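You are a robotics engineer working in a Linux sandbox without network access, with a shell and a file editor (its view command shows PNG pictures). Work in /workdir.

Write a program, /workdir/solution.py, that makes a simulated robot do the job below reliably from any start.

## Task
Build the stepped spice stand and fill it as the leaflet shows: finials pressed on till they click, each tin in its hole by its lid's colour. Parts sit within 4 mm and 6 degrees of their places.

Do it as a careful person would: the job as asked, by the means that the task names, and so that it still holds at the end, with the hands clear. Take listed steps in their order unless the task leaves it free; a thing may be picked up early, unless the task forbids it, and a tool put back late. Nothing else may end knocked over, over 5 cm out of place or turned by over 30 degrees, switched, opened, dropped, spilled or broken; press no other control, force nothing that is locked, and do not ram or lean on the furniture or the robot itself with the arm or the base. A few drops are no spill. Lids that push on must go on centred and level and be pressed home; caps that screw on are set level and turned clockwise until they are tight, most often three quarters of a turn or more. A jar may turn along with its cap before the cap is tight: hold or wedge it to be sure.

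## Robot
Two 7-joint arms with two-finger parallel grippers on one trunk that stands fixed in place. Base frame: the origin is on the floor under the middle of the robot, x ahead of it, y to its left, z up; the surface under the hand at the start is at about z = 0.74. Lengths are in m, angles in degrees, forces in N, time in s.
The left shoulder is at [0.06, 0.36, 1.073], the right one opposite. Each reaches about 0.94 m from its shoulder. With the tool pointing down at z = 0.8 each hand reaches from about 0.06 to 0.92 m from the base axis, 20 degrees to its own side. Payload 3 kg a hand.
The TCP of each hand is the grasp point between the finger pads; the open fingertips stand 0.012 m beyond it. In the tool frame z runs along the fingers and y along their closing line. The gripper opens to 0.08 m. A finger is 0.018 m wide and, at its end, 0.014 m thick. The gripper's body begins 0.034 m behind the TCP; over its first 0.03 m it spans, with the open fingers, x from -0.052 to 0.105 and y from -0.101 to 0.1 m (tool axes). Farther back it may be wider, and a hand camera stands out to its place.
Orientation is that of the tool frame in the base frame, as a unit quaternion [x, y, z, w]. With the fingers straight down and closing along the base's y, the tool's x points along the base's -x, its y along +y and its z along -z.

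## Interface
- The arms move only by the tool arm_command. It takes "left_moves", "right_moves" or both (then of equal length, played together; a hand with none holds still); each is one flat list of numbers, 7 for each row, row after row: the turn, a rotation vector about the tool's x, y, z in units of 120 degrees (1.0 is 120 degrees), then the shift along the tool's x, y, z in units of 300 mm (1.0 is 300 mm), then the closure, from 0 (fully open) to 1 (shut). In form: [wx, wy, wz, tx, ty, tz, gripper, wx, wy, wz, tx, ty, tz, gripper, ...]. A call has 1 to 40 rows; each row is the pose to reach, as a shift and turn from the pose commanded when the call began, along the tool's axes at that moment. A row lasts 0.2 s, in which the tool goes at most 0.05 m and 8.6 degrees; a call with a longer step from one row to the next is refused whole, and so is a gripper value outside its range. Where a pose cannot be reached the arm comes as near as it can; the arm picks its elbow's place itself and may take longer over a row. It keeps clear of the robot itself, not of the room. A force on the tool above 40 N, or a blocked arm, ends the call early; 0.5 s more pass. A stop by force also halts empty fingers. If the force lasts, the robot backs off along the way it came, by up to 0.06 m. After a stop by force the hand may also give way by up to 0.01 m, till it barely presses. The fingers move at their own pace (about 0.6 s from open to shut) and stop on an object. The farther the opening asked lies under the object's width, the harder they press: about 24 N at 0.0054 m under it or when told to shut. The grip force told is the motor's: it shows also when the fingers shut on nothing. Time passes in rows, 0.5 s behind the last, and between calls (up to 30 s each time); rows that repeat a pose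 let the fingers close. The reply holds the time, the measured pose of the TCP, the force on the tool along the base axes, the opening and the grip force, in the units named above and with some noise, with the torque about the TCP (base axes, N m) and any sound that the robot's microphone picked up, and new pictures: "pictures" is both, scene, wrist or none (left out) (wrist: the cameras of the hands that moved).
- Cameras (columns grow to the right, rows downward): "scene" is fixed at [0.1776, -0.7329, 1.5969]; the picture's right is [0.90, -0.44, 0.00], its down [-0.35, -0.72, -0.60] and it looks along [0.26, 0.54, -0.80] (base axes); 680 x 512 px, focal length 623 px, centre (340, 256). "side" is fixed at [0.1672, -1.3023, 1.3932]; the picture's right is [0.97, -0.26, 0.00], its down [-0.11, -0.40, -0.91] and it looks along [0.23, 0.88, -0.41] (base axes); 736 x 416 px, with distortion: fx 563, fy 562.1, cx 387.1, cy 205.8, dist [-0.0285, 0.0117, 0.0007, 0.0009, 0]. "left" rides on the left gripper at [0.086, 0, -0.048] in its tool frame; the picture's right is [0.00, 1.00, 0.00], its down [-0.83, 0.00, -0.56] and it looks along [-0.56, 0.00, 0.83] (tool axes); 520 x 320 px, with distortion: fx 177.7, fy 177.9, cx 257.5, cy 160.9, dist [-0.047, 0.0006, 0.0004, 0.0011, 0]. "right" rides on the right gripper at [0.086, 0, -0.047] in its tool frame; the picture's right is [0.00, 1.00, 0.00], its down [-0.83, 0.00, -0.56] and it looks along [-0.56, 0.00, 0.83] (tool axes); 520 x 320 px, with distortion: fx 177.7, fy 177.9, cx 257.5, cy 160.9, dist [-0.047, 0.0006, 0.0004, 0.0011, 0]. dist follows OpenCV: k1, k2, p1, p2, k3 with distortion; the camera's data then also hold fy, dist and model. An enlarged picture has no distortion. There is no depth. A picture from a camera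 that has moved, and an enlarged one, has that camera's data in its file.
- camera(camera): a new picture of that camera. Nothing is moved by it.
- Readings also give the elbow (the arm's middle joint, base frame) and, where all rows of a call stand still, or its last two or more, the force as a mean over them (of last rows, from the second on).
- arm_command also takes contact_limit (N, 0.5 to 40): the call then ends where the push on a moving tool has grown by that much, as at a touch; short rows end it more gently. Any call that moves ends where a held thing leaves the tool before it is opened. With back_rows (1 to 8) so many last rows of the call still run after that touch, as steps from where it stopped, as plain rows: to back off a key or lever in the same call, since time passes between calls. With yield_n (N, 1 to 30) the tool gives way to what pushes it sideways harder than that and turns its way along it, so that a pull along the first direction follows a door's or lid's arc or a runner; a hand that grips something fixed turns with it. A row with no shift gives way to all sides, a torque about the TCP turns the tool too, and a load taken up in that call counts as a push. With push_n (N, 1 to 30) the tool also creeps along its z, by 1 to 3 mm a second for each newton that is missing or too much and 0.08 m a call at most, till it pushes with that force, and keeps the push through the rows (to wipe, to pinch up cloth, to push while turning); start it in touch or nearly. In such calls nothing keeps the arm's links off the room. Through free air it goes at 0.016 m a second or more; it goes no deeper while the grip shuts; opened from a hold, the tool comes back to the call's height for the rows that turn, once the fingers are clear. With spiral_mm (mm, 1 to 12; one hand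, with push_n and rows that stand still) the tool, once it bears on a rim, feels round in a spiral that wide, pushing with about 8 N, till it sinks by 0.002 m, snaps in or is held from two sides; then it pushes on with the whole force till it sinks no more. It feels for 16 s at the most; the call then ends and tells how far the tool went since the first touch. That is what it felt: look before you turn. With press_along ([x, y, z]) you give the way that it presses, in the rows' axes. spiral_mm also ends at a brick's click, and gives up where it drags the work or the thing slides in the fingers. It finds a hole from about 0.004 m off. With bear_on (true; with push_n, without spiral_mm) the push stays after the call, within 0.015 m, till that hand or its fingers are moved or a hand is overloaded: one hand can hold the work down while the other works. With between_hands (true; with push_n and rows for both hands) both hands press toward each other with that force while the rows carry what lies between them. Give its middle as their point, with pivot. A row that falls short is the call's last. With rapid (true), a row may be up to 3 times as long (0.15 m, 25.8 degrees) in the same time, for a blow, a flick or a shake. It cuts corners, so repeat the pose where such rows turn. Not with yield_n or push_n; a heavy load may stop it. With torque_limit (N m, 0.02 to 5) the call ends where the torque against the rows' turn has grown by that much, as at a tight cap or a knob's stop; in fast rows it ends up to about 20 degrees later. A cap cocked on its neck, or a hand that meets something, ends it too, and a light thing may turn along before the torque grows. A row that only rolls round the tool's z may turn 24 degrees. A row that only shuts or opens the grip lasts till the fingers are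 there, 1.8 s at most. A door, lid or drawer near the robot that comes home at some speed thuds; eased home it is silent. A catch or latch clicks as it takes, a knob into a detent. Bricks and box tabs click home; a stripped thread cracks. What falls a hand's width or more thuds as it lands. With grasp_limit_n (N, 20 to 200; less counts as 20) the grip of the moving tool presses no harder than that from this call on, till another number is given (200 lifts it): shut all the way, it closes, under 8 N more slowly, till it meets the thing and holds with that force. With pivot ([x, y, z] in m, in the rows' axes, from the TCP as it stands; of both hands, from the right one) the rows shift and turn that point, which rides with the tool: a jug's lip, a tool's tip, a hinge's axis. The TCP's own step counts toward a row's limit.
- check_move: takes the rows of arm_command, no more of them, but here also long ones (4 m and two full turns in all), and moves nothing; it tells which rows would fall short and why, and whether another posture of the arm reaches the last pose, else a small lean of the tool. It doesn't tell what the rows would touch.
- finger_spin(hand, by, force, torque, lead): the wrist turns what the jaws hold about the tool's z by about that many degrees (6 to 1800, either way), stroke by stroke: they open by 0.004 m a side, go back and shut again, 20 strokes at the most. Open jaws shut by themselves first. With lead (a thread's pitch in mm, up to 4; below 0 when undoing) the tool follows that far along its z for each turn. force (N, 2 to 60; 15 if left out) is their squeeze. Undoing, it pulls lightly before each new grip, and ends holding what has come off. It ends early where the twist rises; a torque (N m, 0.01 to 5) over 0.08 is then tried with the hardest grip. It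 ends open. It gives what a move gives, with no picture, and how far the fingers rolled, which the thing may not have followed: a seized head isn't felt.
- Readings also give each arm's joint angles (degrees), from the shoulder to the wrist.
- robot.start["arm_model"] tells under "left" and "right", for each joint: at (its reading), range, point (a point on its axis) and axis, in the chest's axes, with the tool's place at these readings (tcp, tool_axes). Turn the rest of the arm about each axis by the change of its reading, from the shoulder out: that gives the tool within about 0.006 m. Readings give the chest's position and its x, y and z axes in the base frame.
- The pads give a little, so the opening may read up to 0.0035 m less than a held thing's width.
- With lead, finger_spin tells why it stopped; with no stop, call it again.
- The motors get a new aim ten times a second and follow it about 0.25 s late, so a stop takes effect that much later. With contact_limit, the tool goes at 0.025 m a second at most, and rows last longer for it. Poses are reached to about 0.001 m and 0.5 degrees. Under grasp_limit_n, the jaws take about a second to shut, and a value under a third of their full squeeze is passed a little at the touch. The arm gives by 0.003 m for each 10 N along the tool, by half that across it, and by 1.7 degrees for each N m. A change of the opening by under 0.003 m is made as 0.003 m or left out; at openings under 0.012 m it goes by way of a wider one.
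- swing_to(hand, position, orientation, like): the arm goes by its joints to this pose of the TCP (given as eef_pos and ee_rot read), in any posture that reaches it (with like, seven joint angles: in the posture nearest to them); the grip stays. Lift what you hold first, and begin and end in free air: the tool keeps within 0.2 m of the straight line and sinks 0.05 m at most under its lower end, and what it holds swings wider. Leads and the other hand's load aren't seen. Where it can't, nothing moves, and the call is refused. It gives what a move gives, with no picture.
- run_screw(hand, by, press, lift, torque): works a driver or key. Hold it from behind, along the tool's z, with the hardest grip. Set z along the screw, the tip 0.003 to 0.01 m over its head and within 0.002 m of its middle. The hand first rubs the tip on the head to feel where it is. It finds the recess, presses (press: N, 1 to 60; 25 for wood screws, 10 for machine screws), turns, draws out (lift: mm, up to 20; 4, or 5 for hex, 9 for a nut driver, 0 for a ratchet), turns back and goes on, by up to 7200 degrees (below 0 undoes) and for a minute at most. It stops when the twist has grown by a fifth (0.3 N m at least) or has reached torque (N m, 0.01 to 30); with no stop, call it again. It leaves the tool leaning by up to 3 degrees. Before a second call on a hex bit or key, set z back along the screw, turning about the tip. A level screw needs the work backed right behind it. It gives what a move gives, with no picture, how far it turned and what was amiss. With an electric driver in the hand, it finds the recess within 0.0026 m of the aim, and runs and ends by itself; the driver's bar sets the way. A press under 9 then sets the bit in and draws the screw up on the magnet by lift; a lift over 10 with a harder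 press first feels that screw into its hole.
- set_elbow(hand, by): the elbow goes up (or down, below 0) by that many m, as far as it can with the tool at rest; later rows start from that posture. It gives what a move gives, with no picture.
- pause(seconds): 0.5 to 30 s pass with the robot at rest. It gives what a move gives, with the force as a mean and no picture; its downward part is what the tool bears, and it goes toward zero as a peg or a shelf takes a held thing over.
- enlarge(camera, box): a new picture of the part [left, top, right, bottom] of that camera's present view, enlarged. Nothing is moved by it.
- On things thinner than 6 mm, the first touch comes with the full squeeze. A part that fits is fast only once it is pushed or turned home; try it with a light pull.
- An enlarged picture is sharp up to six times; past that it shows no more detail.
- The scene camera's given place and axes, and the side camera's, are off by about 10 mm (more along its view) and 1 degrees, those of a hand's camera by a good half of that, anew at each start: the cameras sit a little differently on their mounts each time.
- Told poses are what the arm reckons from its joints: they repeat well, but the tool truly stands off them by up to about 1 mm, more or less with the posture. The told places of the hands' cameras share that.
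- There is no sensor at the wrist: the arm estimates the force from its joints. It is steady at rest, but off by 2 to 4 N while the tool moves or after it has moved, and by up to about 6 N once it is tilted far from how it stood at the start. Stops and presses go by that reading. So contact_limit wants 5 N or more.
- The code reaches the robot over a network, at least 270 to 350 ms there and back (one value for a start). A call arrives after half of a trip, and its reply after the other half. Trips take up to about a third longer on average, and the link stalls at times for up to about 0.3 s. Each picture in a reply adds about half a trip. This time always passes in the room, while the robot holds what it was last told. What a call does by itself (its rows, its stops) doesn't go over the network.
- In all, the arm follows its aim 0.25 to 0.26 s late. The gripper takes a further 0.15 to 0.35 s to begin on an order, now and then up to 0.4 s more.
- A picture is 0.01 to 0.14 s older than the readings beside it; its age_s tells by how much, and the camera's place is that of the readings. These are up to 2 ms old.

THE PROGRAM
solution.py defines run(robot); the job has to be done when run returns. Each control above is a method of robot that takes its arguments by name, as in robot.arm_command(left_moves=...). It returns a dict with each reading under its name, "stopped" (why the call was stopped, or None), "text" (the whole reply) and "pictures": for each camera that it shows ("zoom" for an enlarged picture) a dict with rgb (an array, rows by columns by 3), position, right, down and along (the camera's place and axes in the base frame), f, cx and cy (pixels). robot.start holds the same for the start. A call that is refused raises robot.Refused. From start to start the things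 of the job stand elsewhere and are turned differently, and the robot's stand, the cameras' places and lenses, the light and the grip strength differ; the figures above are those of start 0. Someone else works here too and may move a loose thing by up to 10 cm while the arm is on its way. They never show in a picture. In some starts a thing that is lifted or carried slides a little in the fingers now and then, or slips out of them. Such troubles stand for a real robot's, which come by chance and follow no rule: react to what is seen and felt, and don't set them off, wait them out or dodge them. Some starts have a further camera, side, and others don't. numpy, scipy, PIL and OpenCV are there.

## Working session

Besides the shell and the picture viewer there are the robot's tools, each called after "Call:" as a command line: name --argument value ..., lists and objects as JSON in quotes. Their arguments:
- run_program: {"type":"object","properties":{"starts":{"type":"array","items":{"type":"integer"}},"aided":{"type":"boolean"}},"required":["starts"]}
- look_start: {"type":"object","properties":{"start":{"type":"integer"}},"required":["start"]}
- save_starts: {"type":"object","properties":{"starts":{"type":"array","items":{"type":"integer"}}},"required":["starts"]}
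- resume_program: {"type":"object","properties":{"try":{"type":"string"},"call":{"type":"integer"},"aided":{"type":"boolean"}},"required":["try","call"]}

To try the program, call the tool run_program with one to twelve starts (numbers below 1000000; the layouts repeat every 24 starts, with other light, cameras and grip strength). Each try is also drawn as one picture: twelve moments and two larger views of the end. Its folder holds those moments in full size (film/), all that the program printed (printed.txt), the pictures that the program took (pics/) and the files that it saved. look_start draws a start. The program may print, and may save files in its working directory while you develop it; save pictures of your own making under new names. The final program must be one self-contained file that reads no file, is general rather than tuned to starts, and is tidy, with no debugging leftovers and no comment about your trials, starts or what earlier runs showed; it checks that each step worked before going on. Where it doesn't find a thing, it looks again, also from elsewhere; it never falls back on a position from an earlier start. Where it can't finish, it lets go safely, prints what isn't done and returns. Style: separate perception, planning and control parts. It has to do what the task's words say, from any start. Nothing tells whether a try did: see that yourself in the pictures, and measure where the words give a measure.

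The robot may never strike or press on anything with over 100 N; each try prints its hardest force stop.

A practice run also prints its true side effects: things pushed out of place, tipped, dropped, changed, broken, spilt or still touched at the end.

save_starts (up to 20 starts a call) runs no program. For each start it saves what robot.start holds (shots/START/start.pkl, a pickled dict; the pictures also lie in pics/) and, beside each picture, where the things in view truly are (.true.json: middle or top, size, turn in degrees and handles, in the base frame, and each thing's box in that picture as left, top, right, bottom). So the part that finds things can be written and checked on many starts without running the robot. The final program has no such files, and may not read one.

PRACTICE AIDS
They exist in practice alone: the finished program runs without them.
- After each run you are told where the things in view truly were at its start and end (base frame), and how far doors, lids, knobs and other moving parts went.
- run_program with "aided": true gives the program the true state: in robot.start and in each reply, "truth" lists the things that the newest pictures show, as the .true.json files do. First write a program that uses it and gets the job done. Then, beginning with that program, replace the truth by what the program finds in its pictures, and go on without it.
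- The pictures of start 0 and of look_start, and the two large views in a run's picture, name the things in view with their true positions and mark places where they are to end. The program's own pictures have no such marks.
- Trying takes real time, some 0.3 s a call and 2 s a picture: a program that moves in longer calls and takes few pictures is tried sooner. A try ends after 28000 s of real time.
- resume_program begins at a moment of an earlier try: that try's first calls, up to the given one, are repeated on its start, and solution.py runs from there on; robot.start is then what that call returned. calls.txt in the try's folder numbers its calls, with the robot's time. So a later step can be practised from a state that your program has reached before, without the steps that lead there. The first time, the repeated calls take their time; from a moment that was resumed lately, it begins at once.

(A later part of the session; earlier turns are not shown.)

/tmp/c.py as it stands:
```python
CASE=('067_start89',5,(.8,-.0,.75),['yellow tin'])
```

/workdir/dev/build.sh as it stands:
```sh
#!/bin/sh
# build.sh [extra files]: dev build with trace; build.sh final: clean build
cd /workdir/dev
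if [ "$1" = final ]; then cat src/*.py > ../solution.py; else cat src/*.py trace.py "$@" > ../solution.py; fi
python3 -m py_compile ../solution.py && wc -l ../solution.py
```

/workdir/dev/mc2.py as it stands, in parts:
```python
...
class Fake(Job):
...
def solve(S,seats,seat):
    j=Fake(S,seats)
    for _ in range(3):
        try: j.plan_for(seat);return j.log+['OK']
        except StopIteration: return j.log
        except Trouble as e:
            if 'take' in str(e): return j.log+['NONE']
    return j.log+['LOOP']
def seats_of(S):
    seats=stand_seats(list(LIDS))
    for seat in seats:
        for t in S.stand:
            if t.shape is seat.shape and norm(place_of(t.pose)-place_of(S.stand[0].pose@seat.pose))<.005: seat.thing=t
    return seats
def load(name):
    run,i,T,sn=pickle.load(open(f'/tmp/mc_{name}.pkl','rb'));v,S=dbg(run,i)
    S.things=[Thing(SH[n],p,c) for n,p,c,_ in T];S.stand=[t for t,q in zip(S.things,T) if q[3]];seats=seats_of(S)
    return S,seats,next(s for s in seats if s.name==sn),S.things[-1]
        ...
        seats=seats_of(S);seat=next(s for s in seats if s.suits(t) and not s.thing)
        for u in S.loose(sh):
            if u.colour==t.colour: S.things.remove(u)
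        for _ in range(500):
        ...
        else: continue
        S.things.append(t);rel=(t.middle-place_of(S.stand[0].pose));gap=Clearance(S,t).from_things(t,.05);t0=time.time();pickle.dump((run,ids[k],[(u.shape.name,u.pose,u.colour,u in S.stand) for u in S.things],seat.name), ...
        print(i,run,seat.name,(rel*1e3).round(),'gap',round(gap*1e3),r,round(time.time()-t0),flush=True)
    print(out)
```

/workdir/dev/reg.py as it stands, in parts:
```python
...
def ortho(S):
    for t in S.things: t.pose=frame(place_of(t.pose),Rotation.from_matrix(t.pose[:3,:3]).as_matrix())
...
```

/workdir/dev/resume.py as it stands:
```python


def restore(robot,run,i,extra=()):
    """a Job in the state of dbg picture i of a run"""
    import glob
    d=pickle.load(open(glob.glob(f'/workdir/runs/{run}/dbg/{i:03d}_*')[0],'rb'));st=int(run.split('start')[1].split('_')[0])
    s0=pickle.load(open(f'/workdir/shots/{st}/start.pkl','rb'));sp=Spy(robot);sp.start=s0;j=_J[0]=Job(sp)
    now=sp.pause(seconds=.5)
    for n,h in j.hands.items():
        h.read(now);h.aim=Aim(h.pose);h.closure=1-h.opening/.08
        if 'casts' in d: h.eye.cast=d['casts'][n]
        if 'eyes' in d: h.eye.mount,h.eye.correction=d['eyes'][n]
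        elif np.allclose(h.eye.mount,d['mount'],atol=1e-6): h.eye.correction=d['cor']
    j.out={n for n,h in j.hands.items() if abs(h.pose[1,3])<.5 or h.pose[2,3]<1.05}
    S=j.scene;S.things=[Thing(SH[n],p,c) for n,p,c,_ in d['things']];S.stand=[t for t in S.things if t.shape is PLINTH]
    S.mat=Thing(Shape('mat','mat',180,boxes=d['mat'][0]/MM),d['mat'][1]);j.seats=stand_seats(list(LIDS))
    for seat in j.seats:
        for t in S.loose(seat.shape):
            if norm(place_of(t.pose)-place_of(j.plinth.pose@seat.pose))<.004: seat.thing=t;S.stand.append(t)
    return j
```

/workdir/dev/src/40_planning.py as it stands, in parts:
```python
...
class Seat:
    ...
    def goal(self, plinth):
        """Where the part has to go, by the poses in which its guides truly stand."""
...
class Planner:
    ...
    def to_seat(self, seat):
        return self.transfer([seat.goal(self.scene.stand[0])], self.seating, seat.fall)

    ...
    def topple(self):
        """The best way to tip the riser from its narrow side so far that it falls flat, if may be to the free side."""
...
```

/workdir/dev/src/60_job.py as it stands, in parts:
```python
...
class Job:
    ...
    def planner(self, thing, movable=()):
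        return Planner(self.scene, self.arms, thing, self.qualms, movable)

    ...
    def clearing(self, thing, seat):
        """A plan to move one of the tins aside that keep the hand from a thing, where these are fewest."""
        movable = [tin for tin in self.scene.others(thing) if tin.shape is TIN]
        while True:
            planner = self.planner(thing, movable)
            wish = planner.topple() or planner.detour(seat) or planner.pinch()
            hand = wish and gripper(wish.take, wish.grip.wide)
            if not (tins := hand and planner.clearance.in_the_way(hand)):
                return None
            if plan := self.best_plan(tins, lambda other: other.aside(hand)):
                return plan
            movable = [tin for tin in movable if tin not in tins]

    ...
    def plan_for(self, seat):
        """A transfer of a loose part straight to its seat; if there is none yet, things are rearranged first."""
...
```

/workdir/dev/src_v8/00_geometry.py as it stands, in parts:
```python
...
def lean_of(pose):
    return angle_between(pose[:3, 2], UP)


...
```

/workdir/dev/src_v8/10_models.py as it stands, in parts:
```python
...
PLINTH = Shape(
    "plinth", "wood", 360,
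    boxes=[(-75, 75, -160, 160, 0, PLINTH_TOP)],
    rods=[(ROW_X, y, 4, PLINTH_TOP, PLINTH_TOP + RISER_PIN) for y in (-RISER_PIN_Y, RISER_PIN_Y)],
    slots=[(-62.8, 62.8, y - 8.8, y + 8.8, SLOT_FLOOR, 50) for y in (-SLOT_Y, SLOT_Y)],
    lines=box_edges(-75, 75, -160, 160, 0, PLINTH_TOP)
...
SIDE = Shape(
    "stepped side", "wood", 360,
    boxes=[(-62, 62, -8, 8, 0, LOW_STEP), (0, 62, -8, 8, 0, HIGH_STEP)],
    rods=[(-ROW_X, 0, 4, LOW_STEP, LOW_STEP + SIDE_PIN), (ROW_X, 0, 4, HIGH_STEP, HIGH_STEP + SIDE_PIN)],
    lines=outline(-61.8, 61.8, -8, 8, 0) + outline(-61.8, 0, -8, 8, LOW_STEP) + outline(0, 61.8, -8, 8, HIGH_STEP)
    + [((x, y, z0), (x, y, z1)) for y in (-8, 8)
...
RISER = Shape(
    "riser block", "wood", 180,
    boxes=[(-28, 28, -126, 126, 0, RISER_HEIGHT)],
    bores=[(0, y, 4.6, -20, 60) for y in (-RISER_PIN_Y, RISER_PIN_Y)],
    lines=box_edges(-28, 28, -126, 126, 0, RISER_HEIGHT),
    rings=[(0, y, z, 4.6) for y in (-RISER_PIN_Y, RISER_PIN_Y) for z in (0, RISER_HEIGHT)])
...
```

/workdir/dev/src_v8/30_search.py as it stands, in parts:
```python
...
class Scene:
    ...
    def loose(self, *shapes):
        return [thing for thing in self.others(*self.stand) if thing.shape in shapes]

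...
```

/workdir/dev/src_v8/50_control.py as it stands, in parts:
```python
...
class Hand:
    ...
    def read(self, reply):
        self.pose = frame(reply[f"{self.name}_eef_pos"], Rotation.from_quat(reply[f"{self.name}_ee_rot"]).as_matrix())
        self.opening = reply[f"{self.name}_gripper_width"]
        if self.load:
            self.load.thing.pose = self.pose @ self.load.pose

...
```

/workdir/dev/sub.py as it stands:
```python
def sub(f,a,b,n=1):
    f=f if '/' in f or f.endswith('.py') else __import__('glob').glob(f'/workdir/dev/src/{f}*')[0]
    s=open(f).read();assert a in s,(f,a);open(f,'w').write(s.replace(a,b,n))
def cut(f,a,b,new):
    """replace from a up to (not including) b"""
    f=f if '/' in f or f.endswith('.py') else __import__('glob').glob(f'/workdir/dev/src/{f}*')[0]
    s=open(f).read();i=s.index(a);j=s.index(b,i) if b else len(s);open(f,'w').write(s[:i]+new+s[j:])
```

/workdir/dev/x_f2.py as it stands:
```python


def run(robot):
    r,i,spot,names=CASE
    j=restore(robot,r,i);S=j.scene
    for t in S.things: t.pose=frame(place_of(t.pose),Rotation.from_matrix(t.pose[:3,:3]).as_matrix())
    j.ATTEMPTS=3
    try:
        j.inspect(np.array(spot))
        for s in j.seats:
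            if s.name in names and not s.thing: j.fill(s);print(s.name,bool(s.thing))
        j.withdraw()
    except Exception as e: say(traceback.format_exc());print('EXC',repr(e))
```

```bash
cd /workdir; grep -v "    arm" runs/071_start95/trace.txt | cut -c1-200 | head -130; grep -c snap runs/070_start*/trace.txt
```

```text
  66.0 c38 SURVEY {} [-0.8  -4.15  4.14 -0.14 -0.09 -0.3  -0.02 -0.01] [-4.09  0.24 -7.48  0.53 -0.26  0.54 -0.01  0.02] cpu 21
  89.2 c41 TAKE stepped side right 4.0 [12.  0. 66.] at [ 373.81 -398.67  799.63] lean 0 2 2
  97.7 c45 TOOK stepped side moved [ 0.02  0.17  0.27  0.19 -0.18  0.26] cr 0.85  #20
 101.4 c47 sight left side slid [ 0.47 -0.63 -0.01 -0.63 -0.42 -0.22] stand [-0.09  0.11 -0.16  0.11] goal [-0.36  0.11 -0.09  0.11] off [ 0.17  0.05 37.71  0.6  -0.47  0.29] cr 0.74 0.91 #21
 103.4 c49 sight left side slid [-0.49 -0.12  1.18  0.17  0.33 -0.03] stand [-0.18 -0.    0.19 -0.04] goal [-0.08 -0.    0.26 -0.04] off [ 0.08 -0.71 16.18 -0.03  0.15  0.36] cr 0.7 0.88 #22
 106.8 c50 INSERTED left side [ 0.57  0.08 -0.06 -0.03  0.09 -0.09]
 110.5 c53 SEATED left side True [ 0.09 -0.37  0.14  0.3  -0.22  0.08] 0.75 #23 cpu 22
 110.5 c55 TAKE stepped side right 0.8 [12.  0. 66.] at [ 375.65 -448.51  799.82] lean 0 2 2
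 120.6 c59 TOOK stepped side moved [-0.23 -0.36  0.23 -0.04 -0.06 -0.13] cr 0.8  #24
 123.0 c61 sight right side slid [-0.   -0.64  0.42 -0.19  0.17 -0.14] stand [-0.29 -0.21  0.19 -0.03] goal [-0.36 -0.22  0.14 -0.03] off [ 0.32 -0.51 36.67 -0.01 -0.11  0.  ] cr 0.73 0.92 #25
 125.1 c63 sight right side slid [ 0.06 -0.04  0.03  0.09 -0.06 -0.11] stand [ 0.24 -0.04 -0.1   0.01] goal [ 0.26 -0.04 -0.11  0.01] off [-0.03 -0.19 17.23 -0.13 -0.17  0.09] cr 0.77 0.9 #26
 128.5 c64 INSERTED right side [ 0.64 -0.11 -0.07 -0.1  -0.18  0.05]
 132.2 c67 SEATED right side True [-0.   -0.22  0.01  0.08  0.01  0.07] 0.66 #27 cpu 22
 132.2 c69 TAKE riser block right 1.5 [ 0.  0. 23.] at [ 463.62 -525.53  769.38] lean 0 2 92
 142.6 c74 TOOK riser block moved [-0.09 -0.15  0.46 -0.04 -0.06  0.06] cr 0.99  #28
 147.1 c77 sight riser slid [ 0.48 -0.67  0.49  0.26  0.02  0.01] stand [ 0.  0. -0.  0.] goal [-0.  0. -0.  0.] off [ 1.27 -1.6  89.23 -0.1  -0.32 -0.34] cr 0.94 0.0 #30
 150.3 c80 sight riser slid [-0.16 -0.07  0.07  0.03 -0.06 -0.03] stand [ 0.34 -0.14  0.01 -0.01] goal [ 0.34 -0.15  0.01 -0.01] off [ 0.37 -0.28 18.97  0.09  0.01  0.08] cr 0.83 0.93 #32
 155.0 c82 FELT riser [ 0.21  0.68 13.01  0.06  0.1   0.16] -> [0.02 0.22 8.61 0.14 0.01 0.16]
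 157.1 c83 INSERTED riser [ 0.2  -0.08 -0.09  0.14  0.01  0.16]
 160.4 c87 SEATED riser True [ 0.74 -0.68  0.06  0.05 -0.02  0.09] 0.89 #34 cpu 23
 160.4 c89 TAKE holed rail right 1.8 [ 0.   0.  14.2] at [ 595.43 -190.35  757.04] lean 0 2 2
 172.0 c94 TOOK holed rail moved [-0.44  0.1  -0.26  0.11 -0.04  0.14] cr 0.95  #36
 176.0 c97 sight front rail slid [ 0.18 -0.81 -0.09  0.04 -0.12 -0.  ] stand [-0.15 -0.24  0.09  0.06] goal [-0.22 -0.35  0.1   0.1 ] off [-0.03 -0.56 43.01  0.01 -0.05  0.01] cr 0.91 0.8 #38
 178.7 c100 sight front rail slid [-0.02 -0.08 -0.   -0.02  0.02 -0.03] stand [-0.01  0.19  0.02 -0.02] goal [ 0.03  0.18  0.02 -0.02] off [ 0.04 -0.62 23.19  0.   -0.04  0.04] cr 0.95 0.89 #40
 183.4 c101 INSERTED front rail [ 0.2   0.41 -0.05  0.1  -0.09  0.01]
 186.4 c105 SEATED front rail True [0.2  0.61 0.13 0.02 0.22 0.02] 0.95 #42 cpu 24
 186.4 c107 TAKE holed rail right 1.9 [ 0.   0.  14.2] at [ 509.43 -193.46  756.93] lean 0 -178 2
 201.1 c113 TOOK holed rail moved [-0.54  0.45 -0.08 -0.01 -0.46  0.09] cr 0.95  #44
 208.9 c117 sight back rail slid [-1.77 -0.67  0.36  0.1  -0.22 -0.28] stand [-0.01 -0.08 -0.02 -0.05] goal [ 0.25 -0.15 -0.05 -0.02] off [ 1.83 -0.53 43.43 -0.1  -0.22  0.04] cr 0.91 0.9 #46
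 211.7 c120 sight back rail slid [ 0.2  -0.34  0.03 -0.04 -0.03 -0.1 ] stand [0.13 0.19 0.02 0.04] goal [0.13 0.23 0.02 0.03] off [-0.56 -0.09 22.88 -0.09 -0.25  0.12] cr 0.9 0.93 #48
 216.4 c121 INSERTED back rail [ 0.34  0.37  0.05  0.05 -0.01 -0.26]
 219.7 c125 SEATED back rail True [-0.03  0.77  0.25  0.08  0.06 -0.22] 0.96 #50 cpu 25
 219.7 c127 TAKE finial right 2.3 [ 0.  0. 17.] at [ 591.72 -396.51  764.53] lean 0 45 137
 230.1 c131 TOOK finial moved [-0.08 -0.01  0.36 -0.02  0.03 -0.  ] cr 0.93  #52
 233.4 c132 TROUBLE insert the finial slipped out of the fingers
 242.2 c138 INSPECT [ 0.5  -0.06] gone [] new [('finial', [478.0, 13.0, 761.0], 103)] missing {} #54
 242.2 c140 TAKE finial right 3.1 [ 0.  0. 17.] at [ 530.39 -465.66  764.43] lean 0 30 137
 269.3 c144 TOOK finial moved [ 0.15 -0.17 -0.51  0.05  0.    0.01] cr 0.89  #57
 272.4 c145 TROUBLE insert the finial slipped out of the fingers
 280.6 c151 INSPECT [ 0.51 -0.2 ] gone [] new [('finial', [554.0, -276.0, 761.0], 88)] missing {} #59
 280.6 c153 TAKE finial right 4.0 [ 0.  0. 17.] at [ 628.73 -447.11  764.68] lean 0 30 137
 296.8 c157 TOOK finial moved [-0.12 -0.16 -0.21 -0.02  0.02 -0.  ] cr 0.92  #62
 303.5 c160 sight front left finial slid [-2.17 -0.58  1.07 -0.11 -0.89 -0.  ] stand [ 0.75  0.38 -0.08  0.17] goal [ 0.24  0.31 -0.12  0.17] off [-0.31 -0.03 32.75  0.38  0.59 -0.  ] cr 0.86 0.87 #63
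 305.5 c162 sight front left finial slid [-0.11 -0.07  0.06 -0.2   0.18 -0.  ] stand [ 0.09  0.19 -0.03 -0.12] goal [ 0.25  0.32 -0.05 -0.12] off [ 0.52 -1.51 14.53 -0.25  0.14 -0.  ] cr 0.89 0.85 #64
 317.7 c165 FELT front left finial [ 0.02  0.4   7.84  0.17 -0.06 -0.  ] -> [-1.01 -0.61  0.82 -0.06 -0.59 -0.  ]
 317.7 c165 INSERTED front left finial [-1.01 -0.61  0.82 -0.06 -0.59 -0.  ]
 321.3 c168 SEATED front left finial True [ 0.05  0.33  2.03 -0.08 -0.12 -0.  ] 0.9 #65 cpu 51
 331.0 c172 PRESSED True
 331.0 c173 SEATED front left finial True [ 0.07 -0.01  0.77  0.04  0.09  0.  ] 0.84 #66 cpu 51
 331.0 c175 TAKE finial right 2.6 [ 0.  0. 17.] at [ 463.71 -396.22  764.55] lean 0 150 47
 340.3 c179 TOOK finial moved [ 0.4   0.04  0.28 -0.06  0.01 -0.03] cr 0.89  #67
 345.0 c181 sight front right finial slid [-2.75 -0.5   0.55  0.12 -2.1   0.  ] stand [-0.09  0.39 -0.29 -0.02] goal [-0.42  0.98 -0.4  -0.02] off [ 2.32  0.83 33.7   1.54 -1.37  0.  ] cr 0.75 0.83 #6
 347.2 c183 sight front right finial slid [ 0.11 -0.23 -0.07  0.24  0.38  0.02] stand [ 0.13 -0.2   0.1  -0.03] goal [ 0.41  0.3   0.08 -0.03] off [-0.75 -1.34 13.95 -0.45 -0.18  0.  ] cr 0.7 0.89 #69
 350.4 c184 INSERTED front right finial [ 0.49  0.61  0.51 -0.08  0.15  0.  ]
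 353.7 c187 SEATED front right finial True [-0.37 -0.26  0.05  0.18  0.18  0.  ] 0.78 #70 cpu 51
 353.7 c189 TAKE finial right 2.9 [-4.  0. 14.] at [ 553.94 -275.95  760.94] lean 88 142 47
 371.8 c191 TROUBLE take the finial isn't where it was
 383.1 c198 INSPECT [ 0.55 -0.28] gone [] new [('finial', [554.0, -275.0, 763.0], 151)] missing {} #72
 383.1 c200 TAKE finial right 4.5 [ 8.88  0.   15.5 ] at [ 553.91 -274.97  762.74] lean 151 60 107
 408.0 c204 TOOK finial moved [ 0.93 -0.46  0.07 -0.71 -2.83  0.04] cr 0.9  #75
 420.2 c210 SETDOWN
 429.2 c216 INSPECT [ 0.56 -0.25] gone ['finial'] new [('finial', [564.0, -262.0, 761.0], 88)] missing {} #76
 429.2 c218 TAKE finial right 3.7 [-4.  0. 14.] at [ 564.27 -261.97  760.95] lean 88 119 47
 458.5 c222 TOOK finial moved [ 0.05  0.74  0.79 -0.25 -1.   -0.04] cr 0.88  #79
 467.8 c227 SETDOWN
 467.8 c229 TAKE finial right 6.1 [-6.5  0.  17. ] at [ 587.16 -256.96  761.54] lean 88 44 2
 476.2 c233 TOOK finial moved [-0.37 -0.23  0.09 -0.14  0.59  0.02] cr 0.77  #80
 484.1 c236 sight back left finial slid [ 1.72 -0.54 -0.93 -0.12 -2.12  0.2 ] stand [ 0.03  0.55 -0.41  0.42] goal [-1.    0.97 -0.51  0.42] off [-0.2  -2.16 33.62  0.45 -2.1  -0.  ] cr 0.78 0.82 #81
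 486.2 c238 sight back left finial slid [ 0.37 -0.09 -0.22 -0.32 -0.13  0.31] stand [ 1.44  0.08 -0.17 -0.11] goal [ 1.76  0.04 -0.2  -0.11] off [-2.09  0.73 13.48  0.59  0.   -0.  ] cr 0.75 0.91 #82
 489.2 c239 INSERTED back left finial [ 0.08 -0.31  2.32  0.12  0.22 -0.  ]
 492.3 c242 SEATED back left finial True [ 0.53  0.52  1.81 -0.08  0.07  0.  ] 0.85 #83 cpu 100
 503.5 c246 PRESSED True
 503.5 c247 SEATED back left finial True [0.06 0.44 0.9  0.04 0.06 0.  ] 0.91 #84 cpu 100
 503.5 c249 TAKE green tin right 1.2 [ 0.  0. 64.] at [519.66  20.52 792.17] lean 1 45 122
 542.5 c253 TOOK green tin moved [-0.41 -0.48 -0.15 -0.27  0.52  0.32] cr 0.74 [-0.47 -0.65  3.99] #85
 553.6 c258 SETDOWN
 553.6 c260 TAKE teal tin right 1.9 [ 0.  0. 70.] at [605.51  24.61 792.21] lean 1 75 62
 591.4 c264 TOOK teal tin moved [-0.57  0.32 -0.49 -0.33  0.51 -0.27] cr 0.78 [-0.76 -0.04  4.35] #86
 600.5 c269 SETDOWN
 610.1 c272 TAKE finial left 1.9 [ 8.88  0.   15.5 ] at [477.94  13.4  761.21] lean 103 -30 -148
 620.8 c276 TOOK finial moved [ 0.22  2.52 -0.75 -7.56 -0.49 -0.14] cr 0.8  #87
 635.8 c283 SETDOWN
 646.3 c290 INSPECT [ 0.55 -0.06] gone [] new [] missing {} #88
 646.3 c292 TAKE finial left 1.0 [-5.25  0.   15.5 ] at [546.7  -62.87 763.87] lean 71 -150 -118
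 657.9 c295 TROUBLE take the finial isn't where it was
 669.2 c302 INSPECT [ 0.55 -0.06] gone [] new [('finial', [548.0, -63.0, 761.0], 88)] missing {} #92
 680.6 c305 TAKE finial right 5.1 [-4.  0. 14.] at [547.58 -63.22 760.94] lean 88 128 47
 692.1 c310 TOOK finial moved [-0.17  0.82  0.61 -0.2   3.01  0.11] cr 0.88  #95
 702.6 c315 SETDOWN
 702.6 c317 TAKE finial right 5.6 [-6.5  0.  17. ] at [ 549.73 -356.79  761.85] lean 88 46 92
 711.0 c321 TOOK finial moved [ 0.15 -0.2   0.4  -0.06 -1.61 -0.06] cr 0.81  #96
 717.0 c324 sight back right finial slid [ 0.83 -0.42 -0.19  0.02 -3.71  0.04] stand [-0.12 -0.7  -0.05 -0.02] goal [-0.18 -0.45  0.13 -0.02] off [ 0.43 -0.8  33.3   3.71 -0.06  0.  ] cr 0.74 0.81 #97
 719.2 c326 sight back right finial slid [-0.19 -0.04  0.01 -0.14  0.53  0.13] stand [ 0.01 -0.24 -0.02 -0.01] goal [-0.14 -0.22  0.06 -0.01] off [ 0.36 -1.72 14.2  -0.67  0.43 -0.  ] cr 0.83 0.82 #98
 722.5 c327 INSERTED back right finial [ 0.04  0.3   0.85 -0.23  0.07  0.  ]
 725.5 c330 SEATED back right finial True [-0.15 -0.9   0.31  0.01  0.04  0.  ] 0.91 #99 cpu 193
 725.5 c332 TAKE green tin right 1.2 [ 0.  0. 64.] at [383.96  88.58 791.81] lean 0 137 92
 736.0 c336 TOOK green tin moved [ 0.04  0.2  -0.03 -0.12  0.03 -0.02] cr 0.73 [-0.43 -0.58  3.93] #100
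 739.5 c338 sight green tin slid [-1.37 -0.69 -0.15 -0.72  0.35  0.  ] stand [0.31 0.49 0.03 0.09] goal [0.23 0.37 0.03 0.09] off [ 0.61 -1.12 64.58 -0.5   0.44 -0.  ] cr 0.85 0.85 #101
 741.6 c340 sight green tin slid [ 0.15  0.04 -0.14  0.04 -0.16 -0.  ] stand [-0.07 -0.03  0.08 -0.13] goal [ 0.08 -0.25  0.11 -0.13] off [ 0.69 -1.02 44.46  0.27  0.01 -0.  ] cr 0.84 0.89 #102
 747.2 c341 INSERTED green tin [ 0.26  0.57  0.58  0.25  0.04 -0.  ]
 750.7 c344 SEATED green tin True [ 0.25 -0.51 -0.31 -0.16  0.23 -0.  ] 0.83 #103 cpu 194
 750.7 c346 TAKE brown tin right 1.4 [ 0.  0. 64.] at [353.74 136.82 779.26] lean 0 105 77
 759.4 c350 TOOK brown tin moved [-0.29  0.16  0.27 -0.07  0.11 -0.12] cr 0.79 [ 0.3  -0.26  4.12] #104
 765.7 c353 sight brown tin slid [-1.85 -0.79 -0.37  0.03  0.07 -0.  ] stand [ 0.02 -0.03  0.2   0.09] goal [-0.02 -0.27  0.2   0.09] off [ 1.22  0.38 64.7  -0.27 -0.17  0.  ] cr 0.85 0.9 #105
 767.9 c355 sight brown tin slid [-0.08 -0.06  0.08 -0.03  0.04  0.  ] stand [ 0.14  0.02 -0.22  0.04] goal [ 0.06 -0.22 -0.21  0.04] off [ 0.24 -1.61 44.81 -0.32 -0.13 -0.  ] cr 0.84 0.91 #106
 772.1 c357 FELT brown tin [ 0.76 -0.75 38.95 -0.32 -0.2  -0.  ] -> [-0.01 -0.02 31.45 -0.32 -0.2  -0.  ]
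 776.0 c358 INSERTED brown tin [ 0.22  0.01  0.06 -0.23 -0.13 -0.  ]
 779.2 c361 SEATED brown tin True [-0.16 -0.82 -0.14 -0.22 -0.05  0.  ] 0.83 #107 cpu 195
 779.2 c363 TAKE red tin right 1.6 [ 0.  0. 64.] at [449.02  85.72 791.39] lean 1 136 62
 789.7 c367 TOOK red tin moved [-0.52 -0.75  0.42 -0.64 -0.06 -0.65] cr 0.82 [ 0.92 -0.12  4.08] #108
 795.7 c370 sight red tin slid [-1.86 -0.72 -0.55 -0.42  0.61  0.  ] stand [-0.15 -0.12  0.29 -0.04] goal [-0.06 -0.22  0.28 -0.04] off [ 1.06  0.38 64.26 -0.2   0.7  -0.  ] cr 0.87 0.83 #109
 798.0 c372 sight red tin slid [ 0.04 -0.02  0.01  0.02 -0.02  0.  ] stand [ 0.11  0.1  -0.21  0.04] goal [ 0.17  0.11 -0.22  0.04] off [-0.77 -1.86 44.85 -0.06 -0.04 -0.  ] cr 0.86 0.79 #110
 803.8 c373 INSERTED red tin [-0.13  0.13  0.05 -0.04 -0.11 -0.  ]
 807.1 c376 SEATED red tin True [-0.08 -0.62 -0.43 -0.27 -0.07  0.  ] 0.84 #111 cpu 196
 807.1 c378 TAKE teal tin right 1.1 [ 0.  0. 64.] at [ 575.03 -184.21  792.49] lean 0 62 62
 816.2 c382 TOOK teal tin moved [-0.61  0.46 -0.63 -0.1   0.43 -0.28] cr 0.78 [-0.8  -0.05  4.17] #112
 819.8 c384 sight teal tin slid [-1.29 -0.7  -0.39 -0.42  0.28  0.  ] stand [-0.04 -0.08 -0.3   0.02] goal [ 0.07 -0.09 -0.29  0.02] off [-0.47 -0.68 64.63 -0.06  0.66 -0.  ] cr 0.85 0.83 #113
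 822.1 c386 sight teal tin slid [ 0.02 -0.05 -0.02 -0.01 -0.05  0.  ] stand [ 0.01  0.04 -0.06  0.04] goal [ 0.06 -0.17 -0.07  0.04] off [-0.15 -1.13 43.92  0.14 -0.07  0.  ] cr 0.87 0.79 #114
 828.0 c387 INSERTED teal tin [ 0.47  0.65  0.12  0.12 -0.01 -0.  ]
 831.3 c390 SEATED teal tin True [-0.17 -0.62 -0.3  -0.26  0.02 -0.  ] 0.85 #115 cpu 197
 831.3 c392 TAKE blue tin right 1.6 [ 0.  0. 64.] at [312.96  79.67 792.53] lean 0 105 62
 841.6 c396 TOOK blue tin moved [-0.02  0.31 -0.67 -0.19 -0.05  0.03] cr 0.83 [-0.17  0.52  4.22] #116
 848.7 c399 sight blue tin slid [-1.42 -0.73 -0.86 -0.01  0.31 -0.  ] stand [ 0.06  0.16 -0.44  0.02] goal [ 0.14  0.23 -0.45  0.02] off [ 0.59 -0.41 65.84 -0.15  0.2  -0.  ] cr 0.87 0.83 #117
 851.0 c401 sight blue tin slid [-0.08 -0.01  0.11  0.02  0.06 -0.  ] stand [-0.37 -0.08  0.29  0.01] goal [-0.33 -0.1   0.26  0.01] off [-0.44 -0.83 43.98 -0.22  0.21 -0.  ] cr 0.89 0.79 #118
 856.8 c402 INSERTED blue tin [ 0.17  0.33  0.54  0.12 -0.04 -0.  ]
 860.3 c405 SEATED blue tin True [-0.3  -0.63  0.02 -0.33  0.05  0.  ] 0.86 #119 cpu 198
 860.3 c407 TAKE orange tin right 3.2 [ 0.  0. 77.] at [449.74  18.58 791.66] lean 1 121 2
 872.2 c411 TOOK orange tin moved [-0.45 -0.48  0.25 -0.46 -0.06 -0.3 ] cr 0.84 [ 0.59 -0.55  4.31] #120
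 878.8 c414 sight orange tin slid [-1.23 -0.72 -0.13  0.2   0.45 -0.  ] stand [-0.39 -1.09  1.35 -0.08] goal [-0.12 -0.43  1.41 -0.08] off [ 0.14 -0.96 63.23 -0.16  0.67  0.  ] cr 0.87 0.82 #121
 881.2 c416 sight orange tin slid [ 0.08 -0.06 -0.09 -0.08 -0.02  0.  ] stand [-0.06  0.06 -0.07  0.04] goal [ 0.01  0.18 -0.1   0.04] off [-0.29 -0.62 44.82  0.1   0.06  0.  ] cr 0.88 0.79 #122
runs/070_start100/trace.txt:4
runs/070_start101/trace.txt:4
runs/070_start102/trace.txt:4
runs/070_start103/trace.txt:4
runs/070_start104/trace.txt:4
runs/070_start105/trace.txt:4
runs/070_start106/trace.txt:4
runs/070_start95/trace.txt:0
runs/070_start96/trace.txt:4
runs/070_start97/trace.txt:4
runs/070_start98/trace.txt:4
runs/070_start99/trace.txt:4
```

View /workdir/runs/071_start95/film.png

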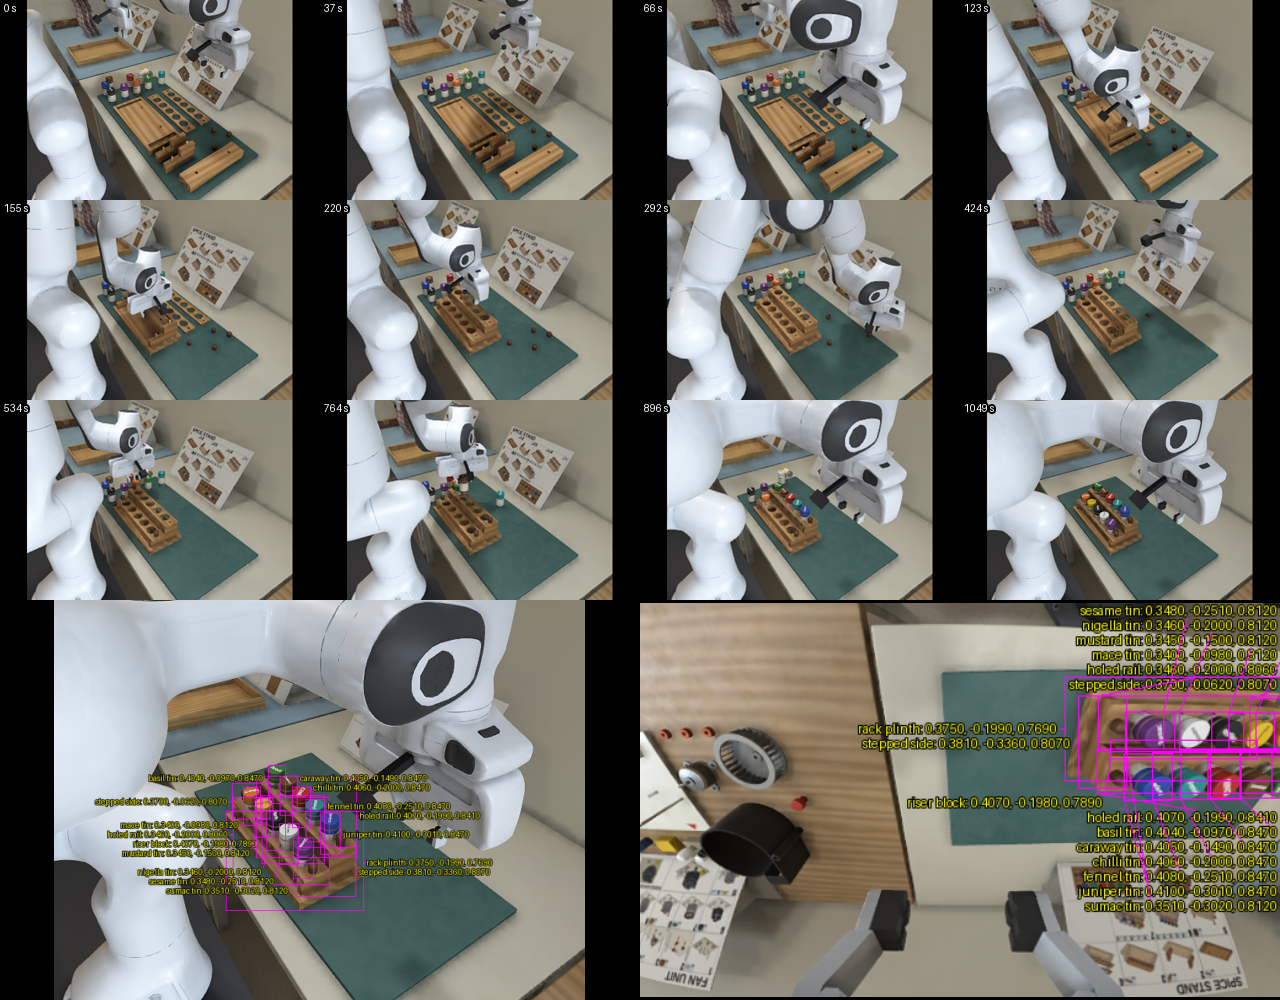

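Call:
save_starts --starts '[95]'

```text
shots/95: start.pkl, pics/000_scene.true.json, pics/000_right.true.json, pics/000_left.true.json, pics/000_side.true.json
```

```bash
cd /workdir/dev; echo "CASE=('070_start95',26,(0.37,-0.02,0.76),['left side','right side','riser','front rail','back rail'])" > /tmp/c.py; ./build.sh resume.py /tmp/c.py x_f2.py; sed -n 50,60p ../runs/070_start95/calls.txt
```

```text
2225 ../solution.py
50 110.9 s enlarge
51 113.0 s arm_command
52 113.3 s enlarge
53 145.3 s arm_command
54 145.7 s enlarge
55 147.8 s arm_command
56 148.1 s enlarge
57 150.1 s arm_command
58 150.5 s enlarge
59 155.5 s arm_command
60 155.8 s enlarge
```

Call:
resume_program --try "070_start95" --call 58

```text
start 95: the program ran to its end; ended at 404 s after 147 calls; force stops 0; side effects: none; picture: runs/073_start95/film.png
truly, at the start (base frame, m): rack plinth middle [0.375, -0.198, 0.769], turned -88.0 degrees; stepped side middle [0.373, -0.398, 0.799], turned -88.0 degrees; stepped side middle [0.375, -0.448, 0.799], turned -88.0 degrees; riser block middle [0.463, -0.525, 0.769], turned 2.0 degrees; holed rail middle [0.508, -0.193, 0.756], turned -88.0 degrees; holed rail middle [0.594, -0.189, 0.756], turned -88.0 degrees; basil tin middle [0.518, 0.021, 0.792], turned -103.0 degrees; caraway tin middle [0.353, 0.137, 0.78], turned 113.0 degrees; chilli tin middle [0.448, 0.085, 0.792], turned -69.0 degrees; fennel tin middle [0.604, 0.025, 0.792], turned 64.0 degrees; juniper tin middle [0.312, 0.08, 0.792], turned -86.0 degrees; mace tin middle [0.45, 0.018, 0.792], turned -69.0 degrees; mustard tin middle [0.604, 0.189, 0.758], turned -178.0 degrees; nigella tin middle [0.314, 0.013, 0.792], turned -86.0 degrees; sesame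 tin middle [0.516, 0.088, 0.792], turned -69.0 degrees; sumac tin middle [0.382, 0.016, 0.792], turned -103.0 degrees
truly, at the end (base frame, m): rack plinth middle [0.375, -0.198, 0.769], turned -88.0 degrees; stepped side middle [0.371, -0.061, 0.807], turned -88.0 degrees; stepped side middle [0.381, -0.335, 0.807], turned -88.0 degrees; riser block middle [0.463, -0.525, 0.769], turned 2.0 degrees; holed rail middle [0.345, -0.199, 0.806], turned -88.0 degrees; holed rail middle [0.407, -0.198, 0.841], turned -88.0 degrees; basil tin middle [0.606, 0.078, 0.792], turned -72.0 degrees; caraway tin middle [0.353, 0.137, 0.78], turned 113.0 degrees; chilli tin middle [0.448, 0.085, 0.792], turned -69.0 degrees; fennel tin middle [0.604, 0.025, 0.792], turned 64.0 degrees; juniper tin middle [0.312, 0.08, 0.792], turned -86.0 degrees; mace tin middle [0.472, -0.446, 0.792], turned -111.0 degrees; mustard tin middle [0.604, 0.189, 0.758], turned -178.0 degrees; nigella tin middle [0.529, -0.384, 0.792], turned -144.0 degrees; sesame tin middle [0.516, 0.088, 0.792], turned -69.0 degrees; sumac tin middle [0.355, 0.065, 0.77], turned -167.0 degrees
left side: no way to bring the left side to its place
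left side True
right side True
riser: no way to take the riser block
riser: no way to take the riser block
riser: no way to take the riser block
riser False
front rail True
back rail True
```

```bash
cd /workdir/dev; cat > /tmp/y.py <<'EOF'
from sub import *
sub('60','wish = planner.topple() or','wish = planner.to_seat(seat) or planner.topple() or')
s=open('mc2.py').read()
s=s.replace("def seats_of(S):",'''def whole(S,seats,upto=19):
    j=Fake(S,seats)
    for seat in seats[:upto]:
        for _ in range(3):
            if seat.thing: break
            try:
                p=j.plan_for(seat);p.thing.pose=seat.goal(j.plinth);seat.thing=p.thing;S.stand.append(p.thing);j.log.append('.')
            except StopIteration: return j.log
            except Trouble as e:
                if 'take' in str(e): return j.log+[seat.name,'NONE']
        if not seat.thing: return j.log+['LOOP']
    return j.log+['OK']
def seats_of(S):''')
s=s.replace("else solve(S,seats,seat);out","else whole(S,seats) if sh is SIDE else solve(S,seats,seat);out")
s=s.replace("        for u in S.loose(sh):\n","        for u in S.loose(sh) if sh is not SIDE else []:\n")
s=s.replace("'gap',round(gap*1e3),r,","'gap',round(gap*1e3),' '.join(r).replace('stepped ','').replace('. .','..').replace('. .','..'),")
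open('mc2.py','w').write(s)
EOF
./py /tmp/y.py; cat > /tmp/x.py <<'EOF'
from mc2 import *
v,S=dbg('070_start95',26); ortho(S);seats=seats_of(S);t0=time.time()
print(whole(S,seats),time.time()-t0)
EOF
./py /tmp/x.py;  (timeout 500 python3 mc2.py side 24 2 > /tmp/m1.txt 2>&1 & timeout 500 python3 mc2.py side 24 3 > /tmp/m2.txt 2>&1; wait); cat /tmp/m1.txt /tmp/m2.txt | cut -c1-260
```

```text
['green tin:0:105', 'black tin:0:443', 'orange tin:0:465', 'stepped side:90:150', 'stepped side:0:50', '.', '.', 'orange tin:0:95', '.', '.', '.', '.', 'finial:0:34', '.', '.', 'tip'] 31.361380338668823
0 056_start92 left side [ 52. 131.  29.] gap 1 side:90:140 side:0:40 . right side NONE 10
1 056_start87 left side [-41. 116.  29.] gap 0 side:0:58 ................. white tin:0:106 .. OK 10
2 056_start94 left side [ 61. 136.  29.] gap 0 purple tin:0:406 side:90:126 side:0:42 ................... OK 15
3 056_start85 left side [-61. 150.  38.] gap 1 black tin:0:123 side:90:142 side:0:43 .......... blue tin:0:169 ......... OK 16
4 056_start84 left side [-44. 117.  38.] gap 2 side:90:115 side:0:41 ................... OK 12
5 056_start94 left side [-47. 129.  29.] gap 0 purple tin:0:135 side:0:76 ................... OK 12
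6 056_start84 left side [-50. 130.  28.] gap 0 side:90:76 side:0:42 ................... OK 12
7 056_start83 left side [ 28. 140.  29.] gap 1 side:0:106 ................. white tin:0:94 .. OK 12
8 056_start90 left side [-40. 116.  39.] gap 2 side:90:113 side:0:41 .................. yellow tin:0:107 . OK 13
9 056_start89 left side [-67. 121.  38.] gap 3 side:90:107 side:0:41 .................. yellow tin:0:102 . OK 10
10 056_start83 left side [ 13. 123.  29.] gap 1 side:90:112 side:0:40 ................. white tin:0:94 .. OK 13
11 056_start90 left side [ 72. 148.  39.] gap 4 orange tin:0:142 side:90:154 side:0:41 .................. yellow tin:0:107 . OK 18
12 056_start88 left side [ 50. 149.  29.] gap 1 side:0:123 .................. yellow tin:0:97 . OK 10
13 056_start94 left side [ 67. 132.  38.] gap 2 purple tin:0:135 side:90:145 side:0:44 ................... OK 16
14 056_start83 left side [-21. 115.  29.] gap 1 side:0:66 ................. white tin:0:94 .. OK 12
15 056_start89 left side [ 58. 128.  38.] gap 1 side:90:122 side:0:46 .................. yellow tin:0:102 . OK 10
16 056_start86 left side [-79. 126.  29.] gap 1 side:0:114 .......... blue tin:0:96 ........ yellow tin:0:109 . OK 9
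17 056_start94 left side [-24. 130.  29.] gap 1 side:90:69 side:0:42 ................... OK 11
18 056_start87 left side [-69. 136.  29.] gap 0 side:0:92 ................. white tin:0:106 .. OK 8
19 056_start88 left side [ 52. 135.  38.] gap 2 orange tin:0:80 side:90:121 side:0:42 .................. yellow tin:0:97 . OK 16
20 056_start86 left side [-23. 139.  29.] gap 1 black tin:0:485 side:90:111 side:0:42 .......... blue tin:0:96 ........ yellow tin:0:109 . OK 13
21 056_start93 left side [-12. 138.  38.] gap 2 black tin:0:142 side:90:109 side:0:42 ............... red tin:0:108 .... OK 13
22 056_start94 left side [ 33. 116.  29.] gap 0 side:0:73 ................... OK 10
23 056_start89 left side [ 55. 119.  38.] gap 1 side:90:129 side:0:44 .................. yellow tin:0:102 . OK 10
{'NONE': 1, 'OK': 23}
0 056_start94 left side [-49. 113.  38.] gap 3 side:90:93 side:0:41 ................... OK 13
1 056_start85 left side [ 47. 117.  38.] gap 1 side:90:121 side:0:40 .......... blue tin:0:169 ......... OK 12
2 056_start84 left side [-44. 132.  38.] gap 2 side:90:97 side:0:46 ................... OK 12
3 056_start86 left side [ 51. 120.  39.] gap 2 side:90:113 side:0:46 .......... blue tin:0:96 ........ yellow tin:0:109 . OK 11
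4 056_start93 left side [ 32. 137.  28.] gap 0 green tin:0:76 side:0:95 ............... red tin:0:108 .... OK 11
5 056_start90 left side [-62. 121.  29.] gap 1 side:0:78 .................. yellow tin:0:107 . OK 12
6 056_start88 left side [ 25. 140.  38.] gap 2 side:90:133 side:0:40 .................. yellow tin:0:97 . OK 12
7 056_start84 left side [-69. 125.  38.] gap 4 side:90:112 side:0:46 ................... OK 12
8 056_start83 left side [  9. 116.  38.] gap 1 side:90:109 side:0:41 ................. white tin:0:94 .. OK 14
9 056_start94 left side [ 31. 135.  29.] gap 0 purple tin:0:406 side:90:116 side:0:46 ................... OK 14
10 056_start92 left side [-80. 148.  29.] gap 1 side:0:107 . right side NONE 8
11 056_start91 left side [ 14. 156.  39.] gap 3 orange tin:0:74 purple tin:0:429 side:90:127 side:0:43 . right side NONE 19
12 056_start92 left side [ 63. 133.  29.] gap 1 side:0:121 . right side NONE 8
13 056_start91 left side [-63. 129.  30.] gap 1 side:90:123 side:0:40 . right side NONE 10
14 056_start86 left side [-25. 118.  39.] gap 1 side:90:111 side:0:41 .......... blue tin:0:96 ........ yellow tin:0:109 . OK 10
15 056_start88 left side [ 70. 131.  29.] gap 1 side:90:98 side:0:43 .................. yellow tin:0:97 . OK 12
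16 056_start92 left side [-25. 132.  39.] gap 2 side:90:71 side:0:42 . right side NONE 10
17 056_start91 left side [-73. 153.  30.] gap 1 orange tin:0:74 black tin:0:448 side:90:106 side:0:42 . right side NONE 17
18 056_start93 left side [ -2. 135.  28.] gap 0 purple tin:0:83 side:90:73 side:0:43 ............... red tin:0:108 .... OK 12
19 056_start87 left side [-18. 136.  29.] gap 0 side:0:74 ................. white tin:0:106 .. OK 9
20 056_start83 left side [ 18. 131.  38.] gap 2 purple tin:0:55 side:90:104 side:0:41 ................. white tin:0:94 .. OK 17
21 056_start84 left side [-20. 134.  38.] gap 2 side:90:99 side:0:42 ................... OK 11
22 056_start89 left side [ 44. 142.  38.] gap 1 side:90:125 side:0:46 .................. yellow tin:0:102 . OK 10
23 056_start87 left side [ -9. 159.  39.] gap 2 orange tin:0:76 purple tin:0:429 side:90:131 side:0:43 ................. white tin:0:106 .. OK 17
{'OK': 18, 'NONE': 6}
```

```bash
cd /workdir/dev; cat > /tmp/x.py <<'EOF'
from mc2 import *
for n in ('side_3_10','side_3_11'):
    S,seats,seat,t=load(n)
    for u in S.things:
        if u.shape in (SIDE,PLINTH,RISER): print(u.name,(u.middle*1e3).round(),round(lean_of(u.pose)),u in S.stand)
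EOF
./py /tmp/x.py; grep -v "    arm" ../runs/056_start92/trace.txt | head -12 | cut -c1-170; grep -v "    arm" ../runs/056_start91/trace.txt | head -12 | cut -c1-170
```

```text
plinth [490. -10. 768.] 0 True
stepped side [ 481. -261.  800.] 0 False
riser block [ 576. -402.  769.] 6 False
stepped side [409. 138. 780.] 90 False
plinth [458. -24. 768.] 0 True
stepped side [ 448. -274.  799.] 0 False
riser block [ 533. -355.  769.] 0 False
stepped side [472. 132. 790.] 108 False
  66.1 c38 SURVEY {'finial': 1} [ 1.79 -0.91 -9.25 -0.08 -0.3   0.34 -0.01 -0.05] [-1.33 -3.07  1.69  0.23 -0.49  0.33 -0.02 -0.01] cpu 39
 104.0 c44 INSPECT [0.54 0.29] gone [] new [] missing {'finial': 1} #20
 118.5 c50 INSPECT [0.46 0.27] gone [] new [] missing {'finial': 1} #23
 132.2 c56 INSPECT [0.71 0.27] gone [] new [] missing {'finial': 1} #26
 148.8 c62 INSPECT [0.46 0.49] gone [] new [] missing {'finial': 1} #29
 161.2 c68 INSPECT [0.71 0.49] gone [] new [] missing {'finial': 1} #32
 173.5 c74 INSPECT [0.46 0.01] gone [] new [] missing {'finial': 1} #35
 188.4 c80 INSPECT [0.71 0.01] gone [] new [('finial', [541.0, -147.0, 768.0], 87)] missing {} #38
 188.4 c82 TAKE stepped side left 4.0 [12.  0. 66.] at [ 480.63 -210.86  798.83] lean 0 1 0
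 213.7 c86 TOOK stepped side moved [ 0.82  0.98 -0.27  0.1  -0.1   0.14] cr 0.78  #41
 217.4 c88 sight left side slid [-0.31 -0.35 -0.42 -0.41 -0.26  0.09] stand [0.8  0.41 0.12 0.15] goal [0.44 0.41 0.14 0.15] off [ 0.02 -0.38 37.01  0.34 -0.38 -0.11] cr 
 219.5 c90 sight left side slid [ 0.14 -0.13 -0.22  0.32 -0.14 -0.14] stand [-0.18 -0.09  0.23  0.02] goal [-0.22 -0.09  0.28  0.02] off [ 0.35 -0.72 17.08 -0.26 -0.23 -0
  66.0 c38 SURVEY {'finial': 1} [ 5.16  2.82 -3.74 -0.17 -0.22  0.13  0.01 -0.02] [ 4.05  2.37 -9.14  0.17  0.43 -0.07  0.    0.  ] cpu 41
 104.0 c44 INSPECT [0.51 0.28] gone [] new [] missing {'finial': 1} #20
 119.0 c50 INSPECT [0.43 0.26] gone [] new [] missing {'finial': 1} #23
 133.7 c56 INSPECT [0.68 0.26] gone [] new [] missing {'finial': 1} #26
 149.0 c62 INSPECT [0.43 0.48] gone [] new [] missing {'finial': 1} #29
 159.2 c68 INSPECT [0.68 0.48] gone [] new [] missing {'finial': 1} #32
 171.3 c74 INSPECT [ 0.43 -0.  ] gone [] new [] missing {'finial': 1} #35
 183.7 c80 INSPECT [ 0.68 -0.  ] gone [] new [('finial', [509.0, -161.0, 768.0], 88)] missing {} #38
 183.7 c82 TAKE stepped side left 4.0 [12.  0. 66.] at [ 448.26 -224.71  798.81] lean 0 0 0
 206.9 c86 TOOK stepped side moved [ 0.47  0.62 -0.04  0.17 -0.27  0.05] cr 0.8  #41
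 210.7 c88 sight left side slid [-0.04 -0.17 -0.17 -0.47 -0.02 -0.21] stand [ 0.42 -0.2  -0.09  0.06] goal [ 0.27 -0.2  -0.05  0.06] off [-0.1   1.02 37.04  0.5  -0.08 -0
 212.8 c90 sight left side slid [ 0.11 -0.    0.04 -0.21 -0.07 -0.24] stand [ 0.02 -0.16  0.02  0.04] goal [-0.09 -0.16  0.01  0.04] off [ 0.64  0.43 16.82  0.23 -0.34  0
```

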